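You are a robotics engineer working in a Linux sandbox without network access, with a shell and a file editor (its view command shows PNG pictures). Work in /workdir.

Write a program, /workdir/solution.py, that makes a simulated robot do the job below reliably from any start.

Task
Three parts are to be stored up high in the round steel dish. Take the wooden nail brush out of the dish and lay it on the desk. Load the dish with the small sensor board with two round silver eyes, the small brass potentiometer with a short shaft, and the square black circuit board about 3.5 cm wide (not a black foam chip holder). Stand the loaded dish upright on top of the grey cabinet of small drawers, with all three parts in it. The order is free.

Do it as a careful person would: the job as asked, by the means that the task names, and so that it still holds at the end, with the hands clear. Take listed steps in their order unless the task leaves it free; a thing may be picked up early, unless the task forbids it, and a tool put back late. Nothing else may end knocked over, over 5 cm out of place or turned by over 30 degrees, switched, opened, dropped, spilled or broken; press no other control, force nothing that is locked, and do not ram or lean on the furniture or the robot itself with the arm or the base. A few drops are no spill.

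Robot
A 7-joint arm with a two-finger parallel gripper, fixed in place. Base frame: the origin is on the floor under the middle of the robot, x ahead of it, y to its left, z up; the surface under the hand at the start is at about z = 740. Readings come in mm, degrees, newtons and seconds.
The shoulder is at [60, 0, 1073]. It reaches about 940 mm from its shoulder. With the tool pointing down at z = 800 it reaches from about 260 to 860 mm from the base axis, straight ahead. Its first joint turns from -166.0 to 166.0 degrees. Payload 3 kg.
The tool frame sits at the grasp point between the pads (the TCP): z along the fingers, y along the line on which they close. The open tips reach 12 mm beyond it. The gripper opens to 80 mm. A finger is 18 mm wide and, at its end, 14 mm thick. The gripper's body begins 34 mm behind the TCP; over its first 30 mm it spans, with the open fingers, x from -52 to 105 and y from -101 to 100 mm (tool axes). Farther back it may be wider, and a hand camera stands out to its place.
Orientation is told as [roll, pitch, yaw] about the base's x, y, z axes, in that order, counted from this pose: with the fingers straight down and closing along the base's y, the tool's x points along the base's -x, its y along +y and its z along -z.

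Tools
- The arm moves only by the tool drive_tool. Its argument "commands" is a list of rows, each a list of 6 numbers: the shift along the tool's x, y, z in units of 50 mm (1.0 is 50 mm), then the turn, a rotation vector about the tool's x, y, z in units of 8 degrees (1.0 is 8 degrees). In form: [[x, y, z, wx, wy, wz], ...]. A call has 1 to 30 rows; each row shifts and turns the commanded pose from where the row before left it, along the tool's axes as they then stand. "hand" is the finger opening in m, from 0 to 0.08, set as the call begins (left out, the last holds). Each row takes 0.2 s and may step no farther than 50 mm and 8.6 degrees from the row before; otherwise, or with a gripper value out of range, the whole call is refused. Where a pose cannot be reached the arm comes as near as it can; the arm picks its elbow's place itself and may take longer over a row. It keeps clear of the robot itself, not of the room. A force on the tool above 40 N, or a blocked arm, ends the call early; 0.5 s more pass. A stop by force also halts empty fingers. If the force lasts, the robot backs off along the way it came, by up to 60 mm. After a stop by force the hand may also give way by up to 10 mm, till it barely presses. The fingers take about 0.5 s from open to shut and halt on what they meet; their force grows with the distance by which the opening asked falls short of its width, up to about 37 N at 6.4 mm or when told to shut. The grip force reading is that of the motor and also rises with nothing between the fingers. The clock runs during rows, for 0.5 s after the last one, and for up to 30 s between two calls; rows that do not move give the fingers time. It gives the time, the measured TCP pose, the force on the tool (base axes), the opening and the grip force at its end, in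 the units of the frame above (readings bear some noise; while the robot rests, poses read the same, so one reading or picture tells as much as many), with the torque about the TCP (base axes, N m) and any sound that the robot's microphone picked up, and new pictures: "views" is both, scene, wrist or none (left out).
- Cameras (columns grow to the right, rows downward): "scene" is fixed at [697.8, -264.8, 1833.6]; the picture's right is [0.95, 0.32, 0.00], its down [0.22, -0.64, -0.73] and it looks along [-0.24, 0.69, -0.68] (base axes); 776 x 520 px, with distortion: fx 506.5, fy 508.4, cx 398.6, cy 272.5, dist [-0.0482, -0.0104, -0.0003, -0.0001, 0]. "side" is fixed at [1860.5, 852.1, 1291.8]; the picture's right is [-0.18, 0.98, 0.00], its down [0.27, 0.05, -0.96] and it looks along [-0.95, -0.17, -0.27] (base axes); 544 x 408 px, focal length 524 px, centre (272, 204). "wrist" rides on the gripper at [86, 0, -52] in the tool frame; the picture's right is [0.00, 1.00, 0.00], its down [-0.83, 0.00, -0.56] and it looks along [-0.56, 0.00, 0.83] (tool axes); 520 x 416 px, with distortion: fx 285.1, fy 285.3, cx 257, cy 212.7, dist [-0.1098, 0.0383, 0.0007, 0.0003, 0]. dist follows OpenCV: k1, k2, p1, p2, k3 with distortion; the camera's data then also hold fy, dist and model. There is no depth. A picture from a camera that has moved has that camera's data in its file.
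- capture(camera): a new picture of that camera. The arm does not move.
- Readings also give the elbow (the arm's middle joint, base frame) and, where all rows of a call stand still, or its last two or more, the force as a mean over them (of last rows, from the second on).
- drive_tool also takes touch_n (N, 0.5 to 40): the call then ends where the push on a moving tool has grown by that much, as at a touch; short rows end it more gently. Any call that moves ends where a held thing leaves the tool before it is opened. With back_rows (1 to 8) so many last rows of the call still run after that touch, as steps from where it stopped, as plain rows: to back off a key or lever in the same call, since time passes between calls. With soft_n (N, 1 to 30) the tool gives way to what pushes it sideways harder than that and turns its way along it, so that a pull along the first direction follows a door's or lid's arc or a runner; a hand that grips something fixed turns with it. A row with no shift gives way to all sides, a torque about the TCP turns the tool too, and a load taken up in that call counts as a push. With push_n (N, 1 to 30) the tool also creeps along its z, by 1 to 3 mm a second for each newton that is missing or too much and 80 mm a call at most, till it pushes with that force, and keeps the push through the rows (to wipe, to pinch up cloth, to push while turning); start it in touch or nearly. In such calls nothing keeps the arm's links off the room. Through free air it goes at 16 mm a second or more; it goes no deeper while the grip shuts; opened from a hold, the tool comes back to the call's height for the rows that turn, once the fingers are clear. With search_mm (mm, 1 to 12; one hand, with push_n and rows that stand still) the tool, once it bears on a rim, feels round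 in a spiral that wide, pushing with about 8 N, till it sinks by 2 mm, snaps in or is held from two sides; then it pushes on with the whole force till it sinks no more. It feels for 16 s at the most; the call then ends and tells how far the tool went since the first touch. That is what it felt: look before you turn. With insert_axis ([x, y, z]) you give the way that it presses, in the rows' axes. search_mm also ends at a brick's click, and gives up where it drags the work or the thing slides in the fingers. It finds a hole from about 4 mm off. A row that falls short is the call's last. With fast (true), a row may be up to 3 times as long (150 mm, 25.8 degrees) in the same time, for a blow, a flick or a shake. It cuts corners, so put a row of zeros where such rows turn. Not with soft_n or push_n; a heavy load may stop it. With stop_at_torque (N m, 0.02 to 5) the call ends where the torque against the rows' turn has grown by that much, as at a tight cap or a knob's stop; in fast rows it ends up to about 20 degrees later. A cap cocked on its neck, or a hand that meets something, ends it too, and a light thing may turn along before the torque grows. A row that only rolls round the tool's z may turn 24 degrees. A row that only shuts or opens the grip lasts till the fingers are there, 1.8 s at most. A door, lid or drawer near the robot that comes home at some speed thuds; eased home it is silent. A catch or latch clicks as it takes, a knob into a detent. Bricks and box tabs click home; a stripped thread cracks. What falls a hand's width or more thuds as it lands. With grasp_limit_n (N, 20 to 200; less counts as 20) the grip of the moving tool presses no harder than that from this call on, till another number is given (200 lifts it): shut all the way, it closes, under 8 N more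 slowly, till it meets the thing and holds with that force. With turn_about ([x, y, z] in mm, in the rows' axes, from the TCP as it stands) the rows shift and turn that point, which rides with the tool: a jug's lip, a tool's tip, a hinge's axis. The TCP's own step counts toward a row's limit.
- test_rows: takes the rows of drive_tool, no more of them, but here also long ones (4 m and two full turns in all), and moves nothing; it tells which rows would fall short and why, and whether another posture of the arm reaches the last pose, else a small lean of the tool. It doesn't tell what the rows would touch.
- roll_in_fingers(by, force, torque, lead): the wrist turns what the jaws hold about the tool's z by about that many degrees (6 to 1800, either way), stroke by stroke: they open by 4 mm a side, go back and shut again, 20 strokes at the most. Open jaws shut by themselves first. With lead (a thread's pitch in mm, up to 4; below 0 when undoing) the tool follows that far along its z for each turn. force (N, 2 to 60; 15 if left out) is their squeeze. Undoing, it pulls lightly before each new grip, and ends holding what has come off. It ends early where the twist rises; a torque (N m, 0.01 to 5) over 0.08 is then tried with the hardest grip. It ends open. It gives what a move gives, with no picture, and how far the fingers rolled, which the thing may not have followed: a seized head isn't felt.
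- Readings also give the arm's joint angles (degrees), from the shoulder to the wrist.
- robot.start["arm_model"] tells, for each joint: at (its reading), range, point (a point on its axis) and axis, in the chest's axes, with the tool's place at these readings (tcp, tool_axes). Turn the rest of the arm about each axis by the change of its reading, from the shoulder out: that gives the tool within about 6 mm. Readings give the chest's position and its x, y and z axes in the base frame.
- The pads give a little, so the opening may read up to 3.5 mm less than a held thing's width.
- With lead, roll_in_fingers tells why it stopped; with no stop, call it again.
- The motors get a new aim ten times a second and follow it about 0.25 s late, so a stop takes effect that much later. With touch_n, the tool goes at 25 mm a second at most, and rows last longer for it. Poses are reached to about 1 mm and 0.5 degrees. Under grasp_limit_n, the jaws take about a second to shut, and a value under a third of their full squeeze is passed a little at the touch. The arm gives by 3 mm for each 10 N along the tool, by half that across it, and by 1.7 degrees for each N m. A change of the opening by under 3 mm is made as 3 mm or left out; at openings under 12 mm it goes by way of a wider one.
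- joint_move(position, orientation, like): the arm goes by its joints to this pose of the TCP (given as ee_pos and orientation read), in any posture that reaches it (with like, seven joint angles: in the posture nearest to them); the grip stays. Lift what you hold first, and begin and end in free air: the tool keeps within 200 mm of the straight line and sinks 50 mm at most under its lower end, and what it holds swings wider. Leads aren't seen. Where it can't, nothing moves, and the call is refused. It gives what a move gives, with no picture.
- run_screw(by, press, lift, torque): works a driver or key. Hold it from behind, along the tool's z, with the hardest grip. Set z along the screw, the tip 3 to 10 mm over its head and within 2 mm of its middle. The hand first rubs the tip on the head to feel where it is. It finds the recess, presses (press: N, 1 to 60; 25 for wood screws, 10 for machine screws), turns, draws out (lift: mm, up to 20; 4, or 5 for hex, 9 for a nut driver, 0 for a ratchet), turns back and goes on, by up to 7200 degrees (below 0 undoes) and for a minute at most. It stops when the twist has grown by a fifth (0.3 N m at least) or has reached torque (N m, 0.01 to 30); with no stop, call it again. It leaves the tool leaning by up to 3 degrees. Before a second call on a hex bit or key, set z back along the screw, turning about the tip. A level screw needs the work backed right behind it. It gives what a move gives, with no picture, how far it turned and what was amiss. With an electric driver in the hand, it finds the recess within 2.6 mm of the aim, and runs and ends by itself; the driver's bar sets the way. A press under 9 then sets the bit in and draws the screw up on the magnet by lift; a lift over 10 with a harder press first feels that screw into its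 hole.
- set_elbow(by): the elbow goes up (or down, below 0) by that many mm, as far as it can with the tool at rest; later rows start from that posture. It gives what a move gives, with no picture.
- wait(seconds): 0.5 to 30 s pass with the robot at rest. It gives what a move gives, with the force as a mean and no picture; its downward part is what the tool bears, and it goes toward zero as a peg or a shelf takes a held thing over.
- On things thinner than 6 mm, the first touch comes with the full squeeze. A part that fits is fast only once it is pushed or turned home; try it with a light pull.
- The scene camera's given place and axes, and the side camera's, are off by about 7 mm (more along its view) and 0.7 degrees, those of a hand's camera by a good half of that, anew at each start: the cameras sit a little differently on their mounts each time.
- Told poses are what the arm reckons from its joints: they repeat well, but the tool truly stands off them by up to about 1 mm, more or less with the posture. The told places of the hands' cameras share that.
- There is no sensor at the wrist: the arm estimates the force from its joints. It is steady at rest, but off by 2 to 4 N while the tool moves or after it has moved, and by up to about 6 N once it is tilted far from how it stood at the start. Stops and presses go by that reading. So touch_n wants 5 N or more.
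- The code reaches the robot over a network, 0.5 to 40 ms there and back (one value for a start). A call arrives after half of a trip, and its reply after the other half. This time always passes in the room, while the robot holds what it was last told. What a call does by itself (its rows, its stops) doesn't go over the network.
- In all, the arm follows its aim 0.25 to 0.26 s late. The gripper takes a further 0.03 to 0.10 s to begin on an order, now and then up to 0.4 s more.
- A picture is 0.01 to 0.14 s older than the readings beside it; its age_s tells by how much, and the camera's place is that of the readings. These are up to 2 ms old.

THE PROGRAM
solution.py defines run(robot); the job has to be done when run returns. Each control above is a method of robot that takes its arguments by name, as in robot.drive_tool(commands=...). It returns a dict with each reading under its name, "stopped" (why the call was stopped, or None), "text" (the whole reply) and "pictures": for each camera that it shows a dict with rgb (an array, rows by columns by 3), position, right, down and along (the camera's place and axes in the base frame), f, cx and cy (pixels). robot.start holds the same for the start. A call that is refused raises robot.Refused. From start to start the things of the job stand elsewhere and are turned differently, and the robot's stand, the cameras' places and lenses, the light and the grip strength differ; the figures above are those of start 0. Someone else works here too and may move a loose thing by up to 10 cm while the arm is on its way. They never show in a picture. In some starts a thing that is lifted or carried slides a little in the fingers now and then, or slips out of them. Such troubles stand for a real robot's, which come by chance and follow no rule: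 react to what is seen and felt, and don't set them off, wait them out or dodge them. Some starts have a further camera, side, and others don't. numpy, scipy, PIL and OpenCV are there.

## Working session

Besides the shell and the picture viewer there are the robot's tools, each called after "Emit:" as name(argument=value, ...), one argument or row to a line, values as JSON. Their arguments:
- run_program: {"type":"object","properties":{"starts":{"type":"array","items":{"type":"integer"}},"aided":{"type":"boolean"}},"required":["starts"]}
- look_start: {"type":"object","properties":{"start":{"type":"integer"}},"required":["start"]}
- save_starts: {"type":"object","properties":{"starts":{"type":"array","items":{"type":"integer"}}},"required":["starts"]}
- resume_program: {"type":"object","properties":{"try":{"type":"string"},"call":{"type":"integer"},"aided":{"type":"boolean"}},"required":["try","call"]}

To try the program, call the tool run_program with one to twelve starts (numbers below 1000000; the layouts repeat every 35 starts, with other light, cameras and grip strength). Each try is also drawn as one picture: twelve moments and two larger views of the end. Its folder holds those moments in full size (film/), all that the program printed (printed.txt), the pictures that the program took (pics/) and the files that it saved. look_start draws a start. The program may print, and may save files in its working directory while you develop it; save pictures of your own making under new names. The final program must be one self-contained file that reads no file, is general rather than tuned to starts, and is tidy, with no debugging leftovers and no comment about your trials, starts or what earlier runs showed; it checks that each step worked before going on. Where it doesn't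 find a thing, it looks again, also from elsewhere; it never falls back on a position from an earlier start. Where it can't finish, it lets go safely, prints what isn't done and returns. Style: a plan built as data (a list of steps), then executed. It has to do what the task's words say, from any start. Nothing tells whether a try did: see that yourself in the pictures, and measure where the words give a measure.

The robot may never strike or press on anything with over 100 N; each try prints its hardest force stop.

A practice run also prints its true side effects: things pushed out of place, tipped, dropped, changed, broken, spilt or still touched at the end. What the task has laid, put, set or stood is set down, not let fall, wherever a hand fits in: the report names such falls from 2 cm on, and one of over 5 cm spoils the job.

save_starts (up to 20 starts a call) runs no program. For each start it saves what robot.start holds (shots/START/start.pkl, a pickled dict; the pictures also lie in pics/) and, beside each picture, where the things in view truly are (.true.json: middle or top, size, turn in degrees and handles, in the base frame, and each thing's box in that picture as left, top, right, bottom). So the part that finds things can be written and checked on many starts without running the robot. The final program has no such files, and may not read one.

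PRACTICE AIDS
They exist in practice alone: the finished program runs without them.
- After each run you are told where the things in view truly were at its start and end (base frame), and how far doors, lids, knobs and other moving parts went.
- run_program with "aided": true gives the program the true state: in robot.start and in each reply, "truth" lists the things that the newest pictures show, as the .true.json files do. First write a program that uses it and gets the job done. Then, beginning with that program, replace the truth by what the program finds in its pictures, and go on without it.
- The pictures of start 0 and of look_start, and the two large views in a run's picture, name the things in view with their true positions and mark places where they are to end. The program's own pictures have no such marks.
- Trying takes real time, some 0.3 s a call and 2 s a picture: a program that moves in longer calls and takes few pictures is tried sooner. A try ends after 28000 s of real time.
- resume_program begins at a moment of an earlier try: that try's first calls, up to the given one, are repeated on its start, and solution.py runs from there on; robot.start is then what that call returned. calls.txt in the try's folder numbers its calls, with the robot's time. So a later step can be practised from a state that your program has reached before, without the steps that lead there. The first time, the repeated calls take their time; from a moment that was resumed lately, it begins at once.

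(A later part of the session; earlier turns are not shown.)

View /workdir/v/a.png

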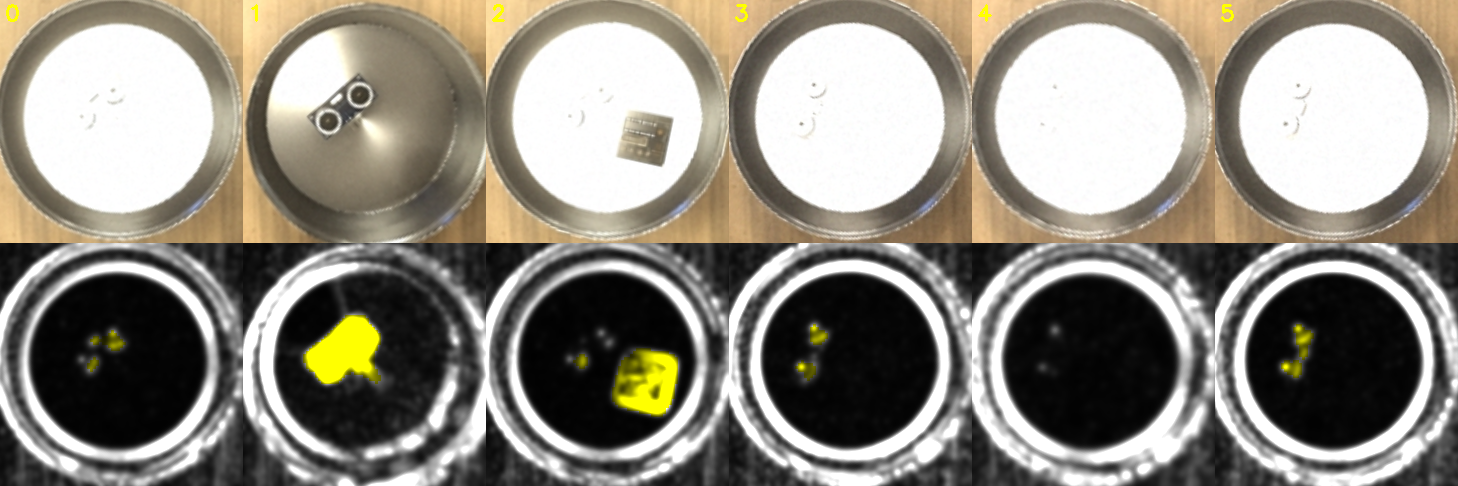

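```bash
cd /workdir; wc -l src/*.py; cat src/a_head.py src/b_arm.py
```

```text
  112 src/a_head.py
  147 src/b_arm.py
  118 src/c_view.py
   90 src/d_desk.py
  225 src/e_shapes.py
  484 src/f_job.py
 1176 total
"""Empty the steel dish, load it with three small parts and stand it on the drawer cabinet.

Lengths are mm, angles degrees. A pose is [x, y, z, roll, pitch, yaw] of the TCP in the base frame.
"""
import itertools
from collections import Counter, namedtuple
from contextlib import suppress
from dataclasses import dataclass, replace

import cv2
import numpy as np
from scipy import ndimage
from scipy.cluster.vq import kmeans2
from scipy.spatial.transform import Rotation

DESK_Z = 740.0
REACH = 900.0
TIP = 12.0
OPEN = 80.0
UP = np.array([0.0, 0.0, 1.0])
TOOL_DOWN = np.diag([-1.0, 1.0, -1.0])
PAD_MIDDLE = np.array([0.0, 6.0, 1.5])
CAMERA_ON_TOOL = np.array([86.0, 0.0, -52.0])


class Trouble(Exception):
    """A step did not work; it may be tried again after a new look."""


# ---------------------------------------------------------------- geometry

def heading(angle):
    """Level unit vector(s) at this angle from the base's x."""
    a = np.radians(angle)
    return np.stack([np.cos(a), np.sin(a), np.zeros_like(a)], -1)


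def turn_z(angle):
    return Rotation.from_euler("z", angle, degrees=True).as_matrix()


def axes_of(pose):
    """The tool's axes, as columns, for one pose or many."""
    return Rotation.from_euler("xyz", np.asarray(pose)[..., 3:], degrees=True).as_matrix() @ TOOL_DOWN


def in_base(pose, points):
    """Points given in the tool's frame, in the base frame, for one pose or many."""
    return np.asarray(points) @ np.swapaxes(axes_of(pose), -1, -2) + np.asarray(pose)[..., None, :3]


def shifted(pose, shift):
    out = np.array(pose, float)
    out[..., :3] += shift
    return out


def combinations(*values):
    """One array for each argument, running through all their combinations."""
    return np.array(list(itertools.product(*values)), float).T


def lattice(xs, ys, zs):
    return combinations(xs, ys, zs).T


def ramp(value, low, high):
    return np.clip((value - low) / (high - low), 0, 1).astype(np.float32)


def blur(image, sigma):
    return cv2.GaussianBlur(image.astype(np.float32), (0, 0), sigma)


def disc(radius):
    return cv2.getStructuringElement(cv2.MORPH_ELLIPSE, (2 * max(1, int(round(radius))) + 1,) * 2)


class Grid:
    """A square, level raster: columns run along x and rows along y."""

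    def __init__(self, centre, half, step):
        self.step = step
        self.size = 2 * int(round(half / step)) + 1
        self.middle = np.array(centre[:2], float)
        self.origin = self.middle - step * (self.size // 2)

    def point(self, row, col):
        return self.origin + self.step * np.stack([col, row], -1)

    def points(self):
        return self.point(*np.indices((self.size, self.size)))

    def area(self, cells):
        return cells.sum() * self.step ** 2

    def best(self, score):
        return self.point(*np.unravel_index(np.argmax(score), score.shape))

    def cells(self, points):
        """The rows and the columns that the points fall in."""
        cell = np.rint((points[..., :2] - self.origin) / self.step).astype(int).clip(0, self.size - 1)
        return cell[..., 1], cell[..., 0]

    def draw(self, clouds):
        """The share of each cell that the convex hulls of these point clouds cover."""
        fine = np.zeros((4 * self.size, 4 * self.size), np.uint8)
        for cloud in clouds:
            corners = np.rint(4 * (cloud[:, :2] - self.origin) / self.step + 1.5).astype(np.int32)
            cv2.fillConvexPoly(fine, cv2.convexHull(corners), 255)
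        return cv2.resize(fine, (self.size, self.size), interpolation=cv2.INTER_AREA).astype(np.float32) / 255


# ---------------------------------------------------------------- the arm

class Kinematics:
    """Judges poses by the elbow-up posture that reaches them."""

    LIMITS = np.array([[-155, 155], [-90, 90], [-1, 1], [38, 170], [-75, 75], [7, 165], [-195, 105]])
    MARGINS = np.array([20, 15, 0.5, 18, 35, 14, 25])

    def __init__(self, start):
        model, chest = start["arm_model"], np.array(start["chest position"])
        self.at = np.array(model["at"])
        self.pivots = np.array(model["point"]) + chest
        self.axes = np.array(model["axis"]) / np.linalg.norm(model["axis"], axis=1)[:, None]
        self.tcp = np.array(model["tcp"]) + chest
        self.tool = np.array(model["tool_axes"]).T
        self.shoulder = self.pivots[0]

    def bearing(self, point):
        offset = np.asarray(point)[..., :2] - self.shoulder[:2]
        return np.degrees(np.arctan2(offset[..., 1], offset[..., 0]))

    def radius(self, point):
        return np.linalg.norm(np.asarray(point)[..., :2] - self.shoulder[:2], axis=-1)

    def unwound(self, pose):
        """The pose with its yaw counted the way that the last joint can turn to it."""
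        pose = np.array(pose, float)
        middle = self.bearing(pose) + 45
        pose[..., 5] = middle + (pose[..., 5] - middle + 180) % 360 - 180
        return pose

    def between(self, first, last, count):
        """Poses from first to last, on an arc round the shoulder."""
        ends = self.unwound([first, last])
        ends[:, :2] = np.column_stack([self.radius(ends), self.bearing(ends)])
        poses = np.linspace(ends[0], ends[1], count + 1)
        poses[:, :2] = self.shoulder[:2] + poses[:, :1] * heading(poses[:, 1])[:, :2]
        return poses

    def forward(self, joints):
        """The TCP's places, the tool's axes and the Jacobians for many postures."""
        turn, shift = np.tile(np.eye(3), (len(joints), 1, 1)), np.zeros((len(joints), 3))
        pivots, axes = [], []
        for pivot, axis, angle in zip(self.pivots, self.axes, np.radians(joints - self.at).T):
            pivots.append(turn @ pivot + shift)
            axes.append(turn @ axis)
            turn = turn @ Rotation.from_rotvec(angle[:, None] * axis).as_matrix()
            shift = pivots[-1] - turn @ pivot
        place = turn @ self.tcp + shift
        columns = [np.hstack([np.cross(a, place - p) / 300, a]) for a, p in zip(axes, pivots)]
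        return place, turn @ self.tool, np.stack(columns, -1)

    def strain(self, poses, slack=0.0):
        """0 for an easy pose, more near a joint's limit or a straight wrist, infinite out of reach."""
        poses = self.unwound(np.atleast_2d(poses))
        joints = np.tile([0.0, 25, 0, 105, 0, 50, 0], (len(poses), 1))
        joints[:, 0] = self.bearing(poses)
        joints[:, 6] = joints[:, 0] - poses[:, 5]
        wanted = axes_of(poses)
        for _ in range(16):
            place, axes, jacobian = self.forward(joints)
            jacobian[:, :, 2] = 0
            twist = Rotation.from_matrix(wanted @ axes.transpose(0, 2, 1)).as_rotvec()
            error = np.hstack([(poses[:, :3] - place) / 300, twist])
            normal = jacobian @ jacobian.transpose(0, 2, 1) + 1e-3 * np.eye(6)
            step = jacobian.transpose(0, 2, 1) @ np.linalg.solve(normal, error[..., None])
            joints += np.degrees(step[..., 0]).clip(-25, 25)
        room = (np.minimum(joints - self.LIMITS[:, 0], self.LIMITS[:, 1] - joints) + slack) / self.MARGINS
        reached = (np.abs(error).max(1) < 0.004) & (room.min(1) > 0)
        return np.where(reached, ((1 - room.clip(0, 1)) ** 2).sum(1), np.inf)


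class Arm:
    """Moves and grips, each checked against the readings."""

    REST = [0.0] * 6

    def __init__(self, robot):
        self.robot = robot
        self.reply = robot.start
        self.model = Kinematics(robot.start)
        self.holding = False

    @property
    def pose(self):
        return self.model.unwound(self.reply["ee_pos"] + self.reply["orientation"])

    @property
    def width(self):
        return self.reply["width"]

    def drive(self, rows, **options):
        """Run the rows; True if a touch ended them."""
        for first in range(0, len(rows), 30):
            self.reply = self.robot.drive_tool(commands=rows[first:first + 30], **options)
            stopped = self.reply["stopped"] or ""
            if self.holding and ("left the tool" in stopped or self.width < 0.6):
                self.holding = False
                raise Trouble("it slipped out of the fingers")
            if stopped or "out of reach" in self.reply["text"]:
                return bool(stopped)
        return False

    @staticmethod
    def rows_through(poses):
        back = axes_of(poses).transpose(0, 2, 1)
        shifts = back[:-1] @ np.diff(poses[:, :3], axis=0)[..., None]
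        turns = Rotation.from_matrix(back[:-1] @ axes_of(poses[1:])).as_rotvec(degrees=True)
        return np.hstack([shifts[..., 0] / 50, turns / 8]).tolist()

    def rows_to(self, pose, step):
        way = self.model.between(self.pose, pose, 20)
        fastest = 20 * np.linalg.norm(np.diff(way[:, :3], axis=0), axis=1).max()
        count = 1 + int(max(fastest / step, np.abs(way[-1, 3:] - way[0, 3:]).sum() / min(7.5, step / 4)))
        return self.rows_through(self.model.between(self.pose, pose, count))

    def can_follow(self, poses):
        """Ask the robot itself, which also knows of its own body."""
        some = np.unique(np.linspace(0, len(poses) - 1, 31).round().astype(int))
        return "short by" not in self.robot.test_rows(commands=self.rows_through(poses[some]))["text"]

    def move(self, pose, step=40.0):
        """Go through free air to the pose."""
        if self.drive(self.rows_to(pose, step) + [self.REST]):
            raise Trouble("the arm met something on its way")
        if np.linalg.norm(self.pose[:3] - pose[:3]) > 8:
            raise Trouble("the arm fell short of its aim")

    def feel(self, pose):
        """Creep to the pose, slowest at the end; True if the tool touched something on the way."""
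        way = self.model.between(self.pose, pose, 400)
        left = np.linalg.norm(way[:, :3] - pose[:3], axis=1)
        rows_left = np.ceil(np.minimum(left, 20) / 1.1 + np.maximum(left - 20, 0) / 3.5 - 1e-6)
        return self.drive(self.rows_through(way[np.diff(rows_left, prepend=np.inf) < 0]), touch_n=6.5)

    def set_fingers(self, opening):
        self.holding = False
        if all(self.drive([self.REST] * 3, hand=float(np.clip(opening, 0, OPEN)) / 1000) for _ in range(3)):
            raise Trouble("the fingers are blocked")

    def raise_elbow(self):
        """Bring a drifted elbow back up, which keeps the wrist from flipping over."""
        joints = self.reply["joint angles"]
        if abs(joints[2] * np.sin(np.radians(joints[1]))) > 3 or abs(joints[2]) > 45:
            self.reply = self.robot.set_elbow(by=150)
```

```bash
cd /workdir; cat src/f_job.py
```

```text
# ---------------------------------------------------------------- looking and moving about

class Workplace:
    """What is known of the desk and the things on it, and the way round them."""

    ABOVE_ALL = DESK_Z + 370
    BOWL = Grid((0, 0), 100, 2.0)

    def __init__(self, robot):
        self.robot, self.arm = robot, Arm(robot)
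        self.model = self.arm.model
        self.grid = Grid(self.model.shoulder, REACH + 140, 4.0)
        self.wood = self.mount = self.desk = None
        self.overview, self.recent = [], []
        self.known, self.bare_before = {}, {}
        self.cover = np.zeros((self.BOWL.size, self.BOWL.size), bool)
        self.carried, self.load_points = None, np.zeros((0, 3))

    def reliefs(self, without=None):
        """The desk with all that stands on it, and the dish with what lies in it."""
        if not self.desk:
            return []
        heights = self.desk.heights()
        for thing, sighting in self.known.items():
            if thing not in (without, DISH):
                top = sighting.place[2] + thing.shape.height - DESK_Z
                heights = np.maximum(heights, top * (self.grid.draw([sighting.corners()]) > 0.3))
        if DISH not in self.known:
            return [Relief(self.grid, heights)]
        place, radius = self.known[DISH].place, np.linalg.norm(self.BOWL.points(), axis=2)
        wall = (radius > FLOOR_RADIUS) & (radius < RIM_RADIUS + 2) & (without is not DISH)
        bowl = np.maximum(self.cover * (FLOOR_HEIGHT + 15), wall * RIM_HEIGHT * ramp(radius, 44, RIM_RADIUS - 4))
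        bowl += (bowl > 0) * (place[2] - DESK_Z)
        return [Relief(self.grid, heights), Relief(Grid(place, 100, self.BOWL.step), bowl)]

    def crowding(self, poses, opening, reliefs):
        points = in_base(poses, hand_points(0) + np.multiply.outer(opening, hand_points(1) - hand_points(0)))
        if self.arm.holding:
            points = np.hstack([points, in_base(poses, self.load_points)])
        return sum((relief.crowding(points) for relief in reliefs), np.zeros(len(poses)))

    def routes(self, goal):
        """Ways to the goal: straight, or over the top at some height, there also drawn in to an easy radius."""
        ends = np.array([self.arm.pose, goal])
        yield [goal]
        radius = self.model.radius(ends)[:, None]
        for rise, (least, most) in itertools.product((0, 30, 80, 180, 300), ((0, 2000), (420, 720), (480, 600))):
            over = ends.copy()
            over[:, 2] = min(ends[:, 2].max() + rise, max(ends[:, 2].max(), self.ABOVE_ALL + 20))
            over[:, :2] += (ends[:, :2] - self.model.shoulder[:2]) * (radius.clip(least, most) / radius - 1)
            yield [*over, goal]

    def route_to(self, goal, reliefs):
        """The clearest and shortest way that the arm can follow, or None."""
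        best, least, hang = None, np.inf, self.carried.hang if self.arm.holding else 0
        for route in self.routes(goal):
            legs = zip([self.arm.pose] + route, route)
            poses = np.vstack([self.model.between(a, b, 2 + int(np.abs(b - a).max() / 15)) for a, b in legs])
            length = np.linalg.norm(np.diff(poses[:, :3], axis=0), axis=1).sum()
            cost = length / 100 + self.crowding(shifted(poses, -10 * UP), self.arm.width, reliefs).sum()
            cost += sum(relief.crowding(poses[:, None, :3] + box(12, 12, -hang, 0)).sum() for relief in reliefs[:1])
            if cost < least:
                strains = self.model.strain(poses, slack=4)
                cost += strains[np.argmax(np.isfinite(strains)):].max()
                if cost < least and self.arm.can_follow(poses):
                    best, least = route, cost
        return best

    def go_to_best(self, poses, costs):
        """Travel to the cheapest of the poses that there is a way to, and give its index."""
        reliefs = self.reliefs()
        for index in np.argsort(costs)[:8]:
            route = np.isfinite(costs[index]) and self.route_to(self.model.unwound(poses[index]), reliefs)
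            if route:
                for pose in route:
                    self.arm.move(pose, step=22 if self.arm.holding else 42)
                    self.arm.raise_elbow()
                return index
        raise Trouble("the arm has no way there")

    def go_to_view(self, target, distance, lowest=DESK_Z, turn=None, steep=0.1):
        """Bring the hand camera over the target, as steeply as it goes, and not to where it has just been."""
        turns, pitch, aim, scale = combinations(range(-90, 181, 18), range(-30, 31, 6), (22, 34), (0.8, 1, 1.25))
        poses = np.zeros((len(turns), 6))
        poses[:, 4], poses[:, 5] = pitch, self.model.bearing(target) + turns
        axes, aim = axes_of(poses), np.radians(aim)
        ray = axes[..., 2] * np.cos(aim)[:, None] - axes[..., 0] * np.sin(aim)[:, None]
        camera = target - distance * scale[:, None] * ray
        poses[:, :3] = camera - axes @ CAMERA_ON_TOOL
        costs = self.model.strain(poses) + np.where(poses[:, 2] < lowest, np.inf, 4 * np.abs(scale - 1))
        costs += steep * np.degrees(np.arccos(-ray[:, 2].clip(-1, 1)))
        costs += np.abs(poses[:, 5] - self.arm.pose[5]) / 100 if turn is None else np.abs(turns - turn) / 30
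        costs += self.crowding(shifted(poses, -25 * UP), OPEN, self.reliefs())
        for view in self.recent[-2:]:
            costs += 3 * (1 - ramp(np.linalg.norm(camera - view.place, axis=1), 0, 0.3 * distance))
        self.go_to_best(poses, costs)

    def picture(self):
        return self.robot.capture(camera="wrist")["pictures"]["wrist"], self.arm.pose, self.arm.width

    def view_from(self, picture, pose, opening):
        view = View(picture, self.wood)
        view.place = view.place + view.axes @ self.mount
        for side in (-1, 1):
            view.hide(in_base(pose, finger_points(opening, [side]) * (1.4, 1, 1)))
        if self.arm.holding:
            view.hide(in_base(pose, 1.15 * self.load_points))
        return view

    def look(self):
        self.recent = self.recent[-1:] + [self.view_from(*self.picture())]
        self.desk.carve(self.recent[-1])
        return self.recent[-1:]

    def desk_within_reach(self):
        """Points on the desk, from the robot's right to its left."""
        spots = self.grid.points()[self.desk.core if self.desk else bare_wood(self.grid, first_sight(self.robot), 0.3)]
        spots = spots[(self.model.radius(spots) < REACH) & (np.abs(self.model.bearing(spots)) < 125)]
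        return spots[np.argsort(self.model.bearing(spots))]

    def survey(self):
        """Take pictures of all of the desk that is within reach, from above everything on it."""
        spots, count = self.desk_within_reach(), 8 if self.desk else 6
        spots = kmeans2(spots, spots[(2 * np.arange(count) + 1) * len(spots) // (2 * count)], minit="matrix")[0]
        pictures = []
        for spot, turn in zip(spots[np.argsort(-self.model.bearing(spots))], itertools.cycle((-20, 60, 10, 90))):
            self.go_to_view(np.r_[spot, DESK_Z], 470, self.ABOVE_ALL, turn)
            pictures.append(self.picture())
        if not self.desk:
            self.wood = wood_colour(np.vstack([picture["rgb"] for picture, _, _ in pictures]))
            self.mount = mount_shift([View(picture, self.wood) for picture, _, _ in pictures], *pictures[-1][1:])
        self.overview = [self.view_from(*picture) for picture in pictures]
        self.desk = Desk(self.grid, self.overview)
        for view in self.overview:
            self.desk.carve(view)
        for sighting in self.known.values():
            self.desk.clear(sighting)

    def note(self, thing, sighting):
        self.known[thing] = sighting
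        self.desk.clear(sighting)

    def spot(self, thing, views, near, half):
        """The thing's sighting within half of near, or None.

        Once handled it may lie any way up, in the dish or where the desk was bare before.
        """
        found = thing.shape.search(views, near, half, thing.least_score)
        if thing in self.bare_before:
            taken = self.grid.draw([other.corners() for key, other in self.known.items() if key is not thing])
            bare = self.bare_before[thing] & (cv2.dilate(taken, disc(3)) == 0) | (near[2] > DESK_Z)
            for shape in thing.fallen:
                found += shape.search(views, near, half, FALLEN_SCORE, lambda points: bare[self.grid.cells(points)])
        return best_of(found)

    def inspect(self, thing, place):
        """Look for the thing round about a place, from close by and from farther off; True if it is there."""
        close = 175 + 1.4 * thing.shape.radius
        for distance in (close, close + 120):
            self.go_to_view(place + thing.shape.height * UP, distance)
            sighting = self.spot(thing, self.look(), place, 130)
            if sighting and (distance > close or np.linalg.norm(sighting.place - place) > 45):
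                self.go_to_view(sighting.place + thing.shape.height * UP, close)
                sighting = self.spot(thing, self.look(), sighting.place, 130)
            if sighting:
                self.note(thing, sighting)
                return True
        return False

    def guesses(self, thing, views, beyond):
        """Places on the desk, or so far beyond the wood, that look like the thing, the likeliest first."""
        found = thing.shape.find(views, np.r_[self.grid.middle, DESK_Z], REACH + 80, lambda points: (
            (self.model.radius(points) < REACH + 80) & (self.desk.away[self.grid.cells(points)] < beyond)))
        return [sighting.place for sighting in found[:4] if sighting.score > 0.55 * thing.least_score]

    def follow_guesses(self, thing):
        return any(self.inspect(thing, place) for place in self.guesses(thing, self.overview, 12))

    def is_still_there(self, thing):
        return thing in self.known and self.inspect(thing, np.r_[self.known[thing].place[:2], DESK_Z])

    def search(self, thing):
        """Look where the overview suggests; take a new one if that fails, or if the thing has moved since."""
        if thing in self.known or not self.follow_guesses(thing):
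            self.survey()
            if not self.follow_guesses(thing):
                raise Trouble(f"the {thing.name} is not to be seen")

    def locate(self, thing):
        if not self.is_still_there(thing):
            self.search(thing)

    def confirm(self, thing):
        """A last look from where the hand is; gives how far the thing lies from where it was expected."""
        before, views = self.known[thing], self.look()
        shapes, yaws = (thing.shape, *thing.fallen * (thing in self.bare_before)), before.yaw + np.arange(-18, 19, 6.0)
        now = best_of(shape.refine(views, shape.fit(views, before.place, 26, 2.0, yaws)) for shape in shapes)
        least = 0.8 * min(thing.least_score, before.score)
        share = views[0].share_seen(now.corners() + RIM_HEIGHT * UP) if thing is DISH else 1
        if now.score < least * max(share, 0.35) or np.linalg.norm(now.place - before.place) > 15:
            raise Trouble(f"the {thing.name} is no longer where it was")
        self.note(thing, now)
        return now.place - before.place

    def contents(self):
        """The cells of the dish's smooth floor on which something lies, in the newest picture."""
        place, view = self.known[DISH].place, self.recent[-1]
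        detail = view.flatten(view.detail, Grid(place, 100, self.BOWL.step), place[2] + FLOOR_HEIGHT + 4)
        floor = np.linalg.norm(self.BOWL.points(), axis=2) < FLOOR_RADIUS - 8
        marked = floor & (detail > 0.011 + 3 * np.percentile(detail[floor], 25))
        return ndimage.binary_opening(ndimage.binary_fill_holes(ndimage.binary_closing(marked, disc(2))), disc(1))


# ---------------------------------------------------------------- the job

def backed_off(poses, distance):
    return shifted(poses, -distance * axes_of(poses)[..., 2])


class Job(Workplace):
    """The steps of the plan. Each raises Trouble if it did not work, and can then be begun again."""

    HOVER = 58.0

    def __init__(self, robot):
        super().__init__(robot)
        self.done, self.sweep, self.misses = set(), [], []
        self.grasp = self.taken = None

    def rim_grasps(self, dish):
        side, sign = combinations(range(0, 360, 10), (-1, 1))
        places = dish.place + RIM_GRIP[0] * heading(side) + RIM_GRIP[1] * UP
        poses = np.column_stack([places, -sign * WALL_LEAN, 0 * side, side - 90 * sign])
        shelving = {roll: self.shelf_poses(roll)[1].min() for roll in (-WALL_LEAN, WALL_LEAN)}
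        return poses, np.full(len(poses), DISH.play), np.array([shelving[roll] for roll in poses[:, 3]])

    @staticmethod
    def top_grasps(thing, sighting):
        turn, pitch, slide = combinations(range(0, 360, 15), range(-20, 21, 5), (-6, 0, 6))
        places = sighting.place + slide[:, None] * heading(sighting.yaw + turn)
        poses = backed_off(np.column_stack([places, 0 * turn, pitch, sighting.yaw + turn]), 8)
        poses[:, 2] += thing.tip_height + sighting.place[2] - in_base(poses, finger_points(0))[..., 2].min(1)
        openings = np.ptp(thing.shape.corners @ heading(turn + 90).T, axis=0) + thing.play
        openings += 2 * thing.pins * np.abs(heading(turn)[:, 1])
        askew, crosswise = np.abs((turn + 45) % 90 - 45), (turn + 45) % 180 >= 90
        costs = np.abs(pitch) / thing.easy_lean + np.abs(slide) / 8 + (askew / 12) ** 2 + 3 * crosswise
        return poses, openings, np.where(openings < OPEN, costs, np.inf)

    def grasps(self, thing):
        """Poses that take hold of the thing, the openings that they need, and their costs."""
        sighting = self.known[thing]
        poses, openings, costs = self.rim_grasps(sighting) if thing is DISH else self.top_grasps(thing, sighting)
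        costs += self.model.strain(poses) + self.model.strain(backed_off(poses, self.HOVER))
        for miss in self.misses:
            alike = np.abs(axes_of(poses)[..., 1] @ axes_of(miss)[:, 1]) > 0.9
            alike &= np.linalg.norm(poses[:, :3] - miss[:3], axis=1) < 25
            costs, openings = costs + 5 * alike, np.minimum(openings + 7 * alike, OPEN)
        return poses, openings, costs + self.crowding(poses, openings, self.reliefs(without=thing))

    def pick_up(self, thing):
        poses, openings, costs = self.grasps(thing)
        choice = self.go_to_best(backed_off(poses, self.HOVER), costs)
        self.arm.set_fingers(openings[choice])
        self.confirm(thing)
        grasp = self.grasps(thing)[0][choice]
        self.arm.move(backed_off(grasp, self.HOVER - 6))
        self.misses.append(grasp)
        if self.arm.feel(grasp) and self.arm.pose[2] > grasp[2] + thing.leeway:
            raise Trouble(f"the hand met something over the {thing.name}")
        self.bare_before[thing] = self.desk.empty[0].copy()
        self.arm.set_fingers(0)
        if not thing.widths[0] < self.arm.width < thing.widths[1]:
            self.let_go(openings[choice])
            raise Trouble(f"the fingers missed the {thing.name}")
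        self.misses.pop()
        self.carried, self.grasp, self.taken = thing, self.arm.pose, self.known.pop(thing)
        corners = np.vstack([self.taken.place, self.taken.corners(), (self.taken.corners() + self.taken.place) / 2])
        self.load_points = (corners - self.grasp[:3]) @ axes_of(self.grasp)
        self.arm.holding = True
        self.arm.move(shifted(self.grasp, max(45, thing.hang - 38) * UP), step=12)

    def let_go(self, opening):
        self.arm.move(shifted(self.arm.pose, 0.8 * UP))
        self.arm.set_fingers(opening)
        self.arm.move(backed_off(self.arm.pose, self.HOVER), step=12)

    def carry_over(self, places, costs, opening, height):
        """Carry the held thing to over the best of these places, and give the pose that would set it down there."""
        index, tilt, yaw = combinations(range(len(places)), range(-20, 21, 10), range(0, 360, 20))
        index = index.astype(int)
        poses = np.column_stack([places[index], 0 * yaw, self.grasp[4] + tilt, self.grasp[5] + yaw])
        poses[:, :3] -= axes_of(poses) @ self.load_points[0]
        costs = costs[index] + np.abs(tilt) / 10 + np.abs(self.model.unwound(poses)[:, 5] - self.arm.pose[5]) / 150
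        costs += self.model.strain(poses) + self.crowding(poses, opening, self.reliefs())
        choice = self.go_to_best(shifted(poses, height * UP), costs)
        return poses[choice], places[index[choice]]

    def set_down(self, pose, opening):
        """Lower the held thing until it rests, and let go of it."""
        self.arm.move(np.r_[pose[:2], self.arm.pose[2], pose[3:]])
        touched = self.arm.feel(shifted(pose, -12 * UP))
        early = self.arm.pose[2] > pose[2] + 20
        if early and self.carried is BRUSH:
            self.lay_over()
            self.let_go(opening)
        if early or not touched:
            raise Trouble("it did not come to rest where it should")
        self.let_go(opening)
        self.carried = None

    def lay_over(self):
        """Draw the hand along under a light push, so that what hangs from it turns flat about its lower end."""
        self.arm.move(shifted(self.arm.pose, 8 * UP + 40 * heading(self.arm.pose[5])))
        self.arm.drive([Arm.REST] * 4 + [[0.08, 0, 0, 0, 0, 0]] * 18 + [Arm.REST] * 26, push_n=10)

    def shelf_poses(self, roll):
        """Poses that stand the dish, held by its rim with this roll, on the cabinet, and their costs."""
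        cabinet = self.known[CABINET]
        along, yaw = combinations(range(-100, 101, 20), range(0, 360, 10))
        places = cabinet.place + along[:, None] * heading(cabinet.yaw) + CABINET.shape.height * UP
        places += RIM_GRIP[0] * heading(yaw - 90 * np.sign(roll)) + RIM_GRIP[1] * UP
        poses = np.column_stack([places, np.full(len(yaw), roll), 0 * yaw, yaw])
        return poses, self.model.strain(poses) + self.model.strain(shifted(poses, 40 * UP)) + np.abs(along) / 100

    def find_cabinet(self, cabinet):
        """Sweep the desk from high up, then measure the likeliest plain top from two sides."""
        def view_of(place, distance, turn=None):
            self.go_to_view(np.r_[place[:2], DESK_Z + cabinet.shape.height], distance, self.ABOVE_ALL + 20, turn, 0.03)
            return self.look()[0]

        bearings = self.model.bearing(self.desk_within_reach())
        for bearing in np.linspace(*np.percentile(bearings, (8, 92)).clip(-88, 88), 4 + len(self.sweep) // 4):
            with suppress(Trouble):
                self.sweep.append(view_of(self.model.shoulder + 720 * heading(bearing), 470, turn=0))
        for place in self.guesses(cabinet, self.sweep, 140):
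            sighting = self.spot(cabinet, [view_of(place, 380), view_of(place, 440)], place, 150)
            if sighting:
                return self.note(cabinet, sighting)
        raise Trouble("the cabinet is not to be seen")

    def unload(self, brush):
        if not self.arm.holding:
            self.locate(DISH)
            floor = self.known[DISH].place + FLOOR_HEIGHT * UP
            inside = self.BOWL.area(self.contents()) > 400 and self.spot(brush, self.recent[-1:], floor, 40)
            self.note(brush, inside) if inside else self.locate(brush)
            self.pick_up(brush)
        opening = self.arm.width + brush.play
        pose, place = self.carry_over(*self.free_places(), opening, brush.hang - 24)
        view, under = self.look()[0], Grid(place, 50, 2.0)
        if view.flatten(view.looks["solid"] * view.looks["rough"] * view.seen, under, DESK_Z).mean() > 0.015:
            self.desk.empty[:, self.grid.draw([under.points().reshape(-1, 2)]) > 0.5] = False
            raise Trouble("something lies where the brush was to go")
        self.set_down(pose, opening)
        self.known[brush] = replace(self.taken, place=place, yaw=pose[5])
        self.confirm(brush)

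    def free_places(self):
        """Bare places on the desk, not far from the dish, and their costs."""
        bare = np.isinf(self.reliefs()[0].tops[0]) & self.desk.core
        to_dish = np.linalg.norm(self.grid.points() - self.known[DISH].place[:2], axis=2)
        room = np.minimum(ndimage.distance_transform_edt(bare) * self.grid.step, to_dish - RIM_RADIUS - 25)
        costs = np.where(self.desk.middle & (room > 55), to_dish / 300 - np.minimum(room, 120) / 15, np.inf)[::6, ::6]
        best = np.argsort(costs.ravel())[:40]
        spots = self.grid.points()[::6, ::6].reshape(-1, 2)[best]
        return np.column_stack([spots, np.full(len(best), DESK_Z)]), costs.ravel()[best]

    def has_gained(self, part):
        """Look into the dish; True if it holds something new that is large enough to be the part."""
        self.locate(DISH)
        contents = self.contents()
        new = contents & ~ndimage.binary_dilation(self.cover, disc(2))
        gained = self.BOWL.area(new) > 0.25 * part.area
        self.cover |= contents & gained
        return gained

    def load(self, part):
        if self.arm.holding:
            self.locate(DISH)
        else:
            if not self.is_still_there(part):
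                if part in self.bare_before and self.has_gained(part):
                    return
                self.search(part)
            self.pick_up(part)
        rims, _, rim_costs = self.grasps(DISH)
        offsets = lattice(range(-32, 33, 8), range(-32, 33, 8), [FLOOR_HEIGHT])
        offsets = offsets[np.hypot(*offsets[:, :2].T) < 35]
        places, opening = self.known[DISH].place + offsets, self.arm.width + 10
        spread = np.linalg.norm(places - rims[np.argmin(rim_costs), :3], axis=1) + np.linalg.norm(offsets, axis=1)
        pose, _ = self.carry_over(places, -spread / 25, opening, 65)
        pose = shifted(pose, self.confirm(DISH))
        footprint = self.BOWL.draw([in_base(pose, self.load_points) - self.known[DISH].place]) > 0.5
        self.set_down(pose, opening)
        if not self.has_gained(part):
            raise Trouble(f"the {part.name} is not to be seen in the dish")
        self.cover |= footprint

    def look_for_spills(self, dish):
        """If the dish has slipped, parts that lie on the desk again have to be loaded anew."""
        if dish not in self.bare_before:
            return
        self.locate(dish)
        self.cover = self.contents()
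        self.survey()
        for part in PARTS:
            self.bare_before[part] = self.bare_before[dish]
            if self.inspect(part, self.known[dish].place) or self.follow_guesses(part):
                self.done.discard((Job.load, part))
                raise Trouble(f"the {part.name} lies on the desk again")

    def shelve(self, dish):
        if not self.arm.holding:
            self.locate(dish)
            self.pick_up(dish)
        poses, costs = self.shelf_poses(np.sign(self.grasp[3]) * WALL_LEAN)
        pose = poses[self.go_to_best(shifted(poses, 40 * UP), costs)]
        self.set_down(pose, dish.play)
        place = np.r_[in_base(pose, self.load_points)[0, :2], DESK_Z + CABINET.shape.height]
        self.known[dish] = replace(self.taken, place=place)

    def check_shelf(self, dish):
        """The dish has to stand well within the cabinet's top, as full as it was."""
        if not self.inspect(dish, self.known[dish].place):
            raise Trouble("the dish is not to be seen on the cabinet")
        cabinet = self.known[CABINET]
        offset = (self.known[dish].place - cabinet.place) @ turn_z(cabinet.yaw)
        if np.any(np.abs(offset[:2]) + FLOOR_RADIUS > cabinet.shape.corners.max(0)[:2]):
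            raise Trouble("the dish stands over the cabinet's edge")
        if self.BOWL.area(self.contents()) < 0.6 * sum(part.area for part in PARTS):
            raise Trouble("the parts are not all to be seen in the dish")

    def recover(self):
        """Note where a lost thing is to be looked for, and get clear."""
        if self.carried and not self.arm.holding:
            below = np.r_[in_base(self.arm.pose, self.load_points)[0, :2], DESK_Z]
            self.known[self.carried] = replace(self.taken, place=below)
            self.done.discard((Job.look_for_spills, self.carried))
            self.carried = None
        self.arm.raise_elbow()
        self.arm.move(shifted(self.arm.pose, 30 * UP))

    def put_back(self):
        """Set a held thing down where it was taken from, or else where it is."""
        if self.arm.holding:
            with suppress(Trouble):
                self.go_to_best([shifted(self.grasp, 45 * UP)], [0])
            self.arm.feel(np.r_[self.arm.pose[:2], DESK_Z, self.arm.pose[3:]])
            self.let_go(self.arm.width + 15)


Step = namedtuple("Step", "words action thing")
PLAN = [
    Step("survey the desk", lambda job, _: job.survey(), None),
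    Step("find the cabinet", Job.find_cabinet, CABINET),
    Step("lay the nail brush on the desk", Job.unload, BRUSH),
    *(Step(f"put the {part.name} in the dish", Job.load, part) for part in PARTS),
    Step("see that nothing is spilt", Job.look_for_spills, DISH),
    Step("stand the dish on the cabinet", Job.shelve, DISH),
    Step("check the dish on the cabinet", Job.check_shelf, DISH),
]
TRIES = 8


def run(robot):
    job, tries, failures = Job(robot), Counter(), (Trouble, robot.Refused)
    while left := [step for step in PLAN if (step.action, step.thing) not in job.done]:
        step = left[0]
        if tries[step] == TRIES:
            with suppress(*failures):
                job.put_back()
            print("Not done: " + "; ".join(step.words for step in left) + ".")
            return
        tries[step] += 1
        try:
            step.action(job, step.thing)
            job.done.add((step.action, step.thing))
        except failures as trouble:
            print(f"Trying to {step.words}: {trouble}.")
            with suppress(*failures):
                job.recover()
    print("Done: the brush lies on the desk and the loaded dish stands on the cabinet.")
```

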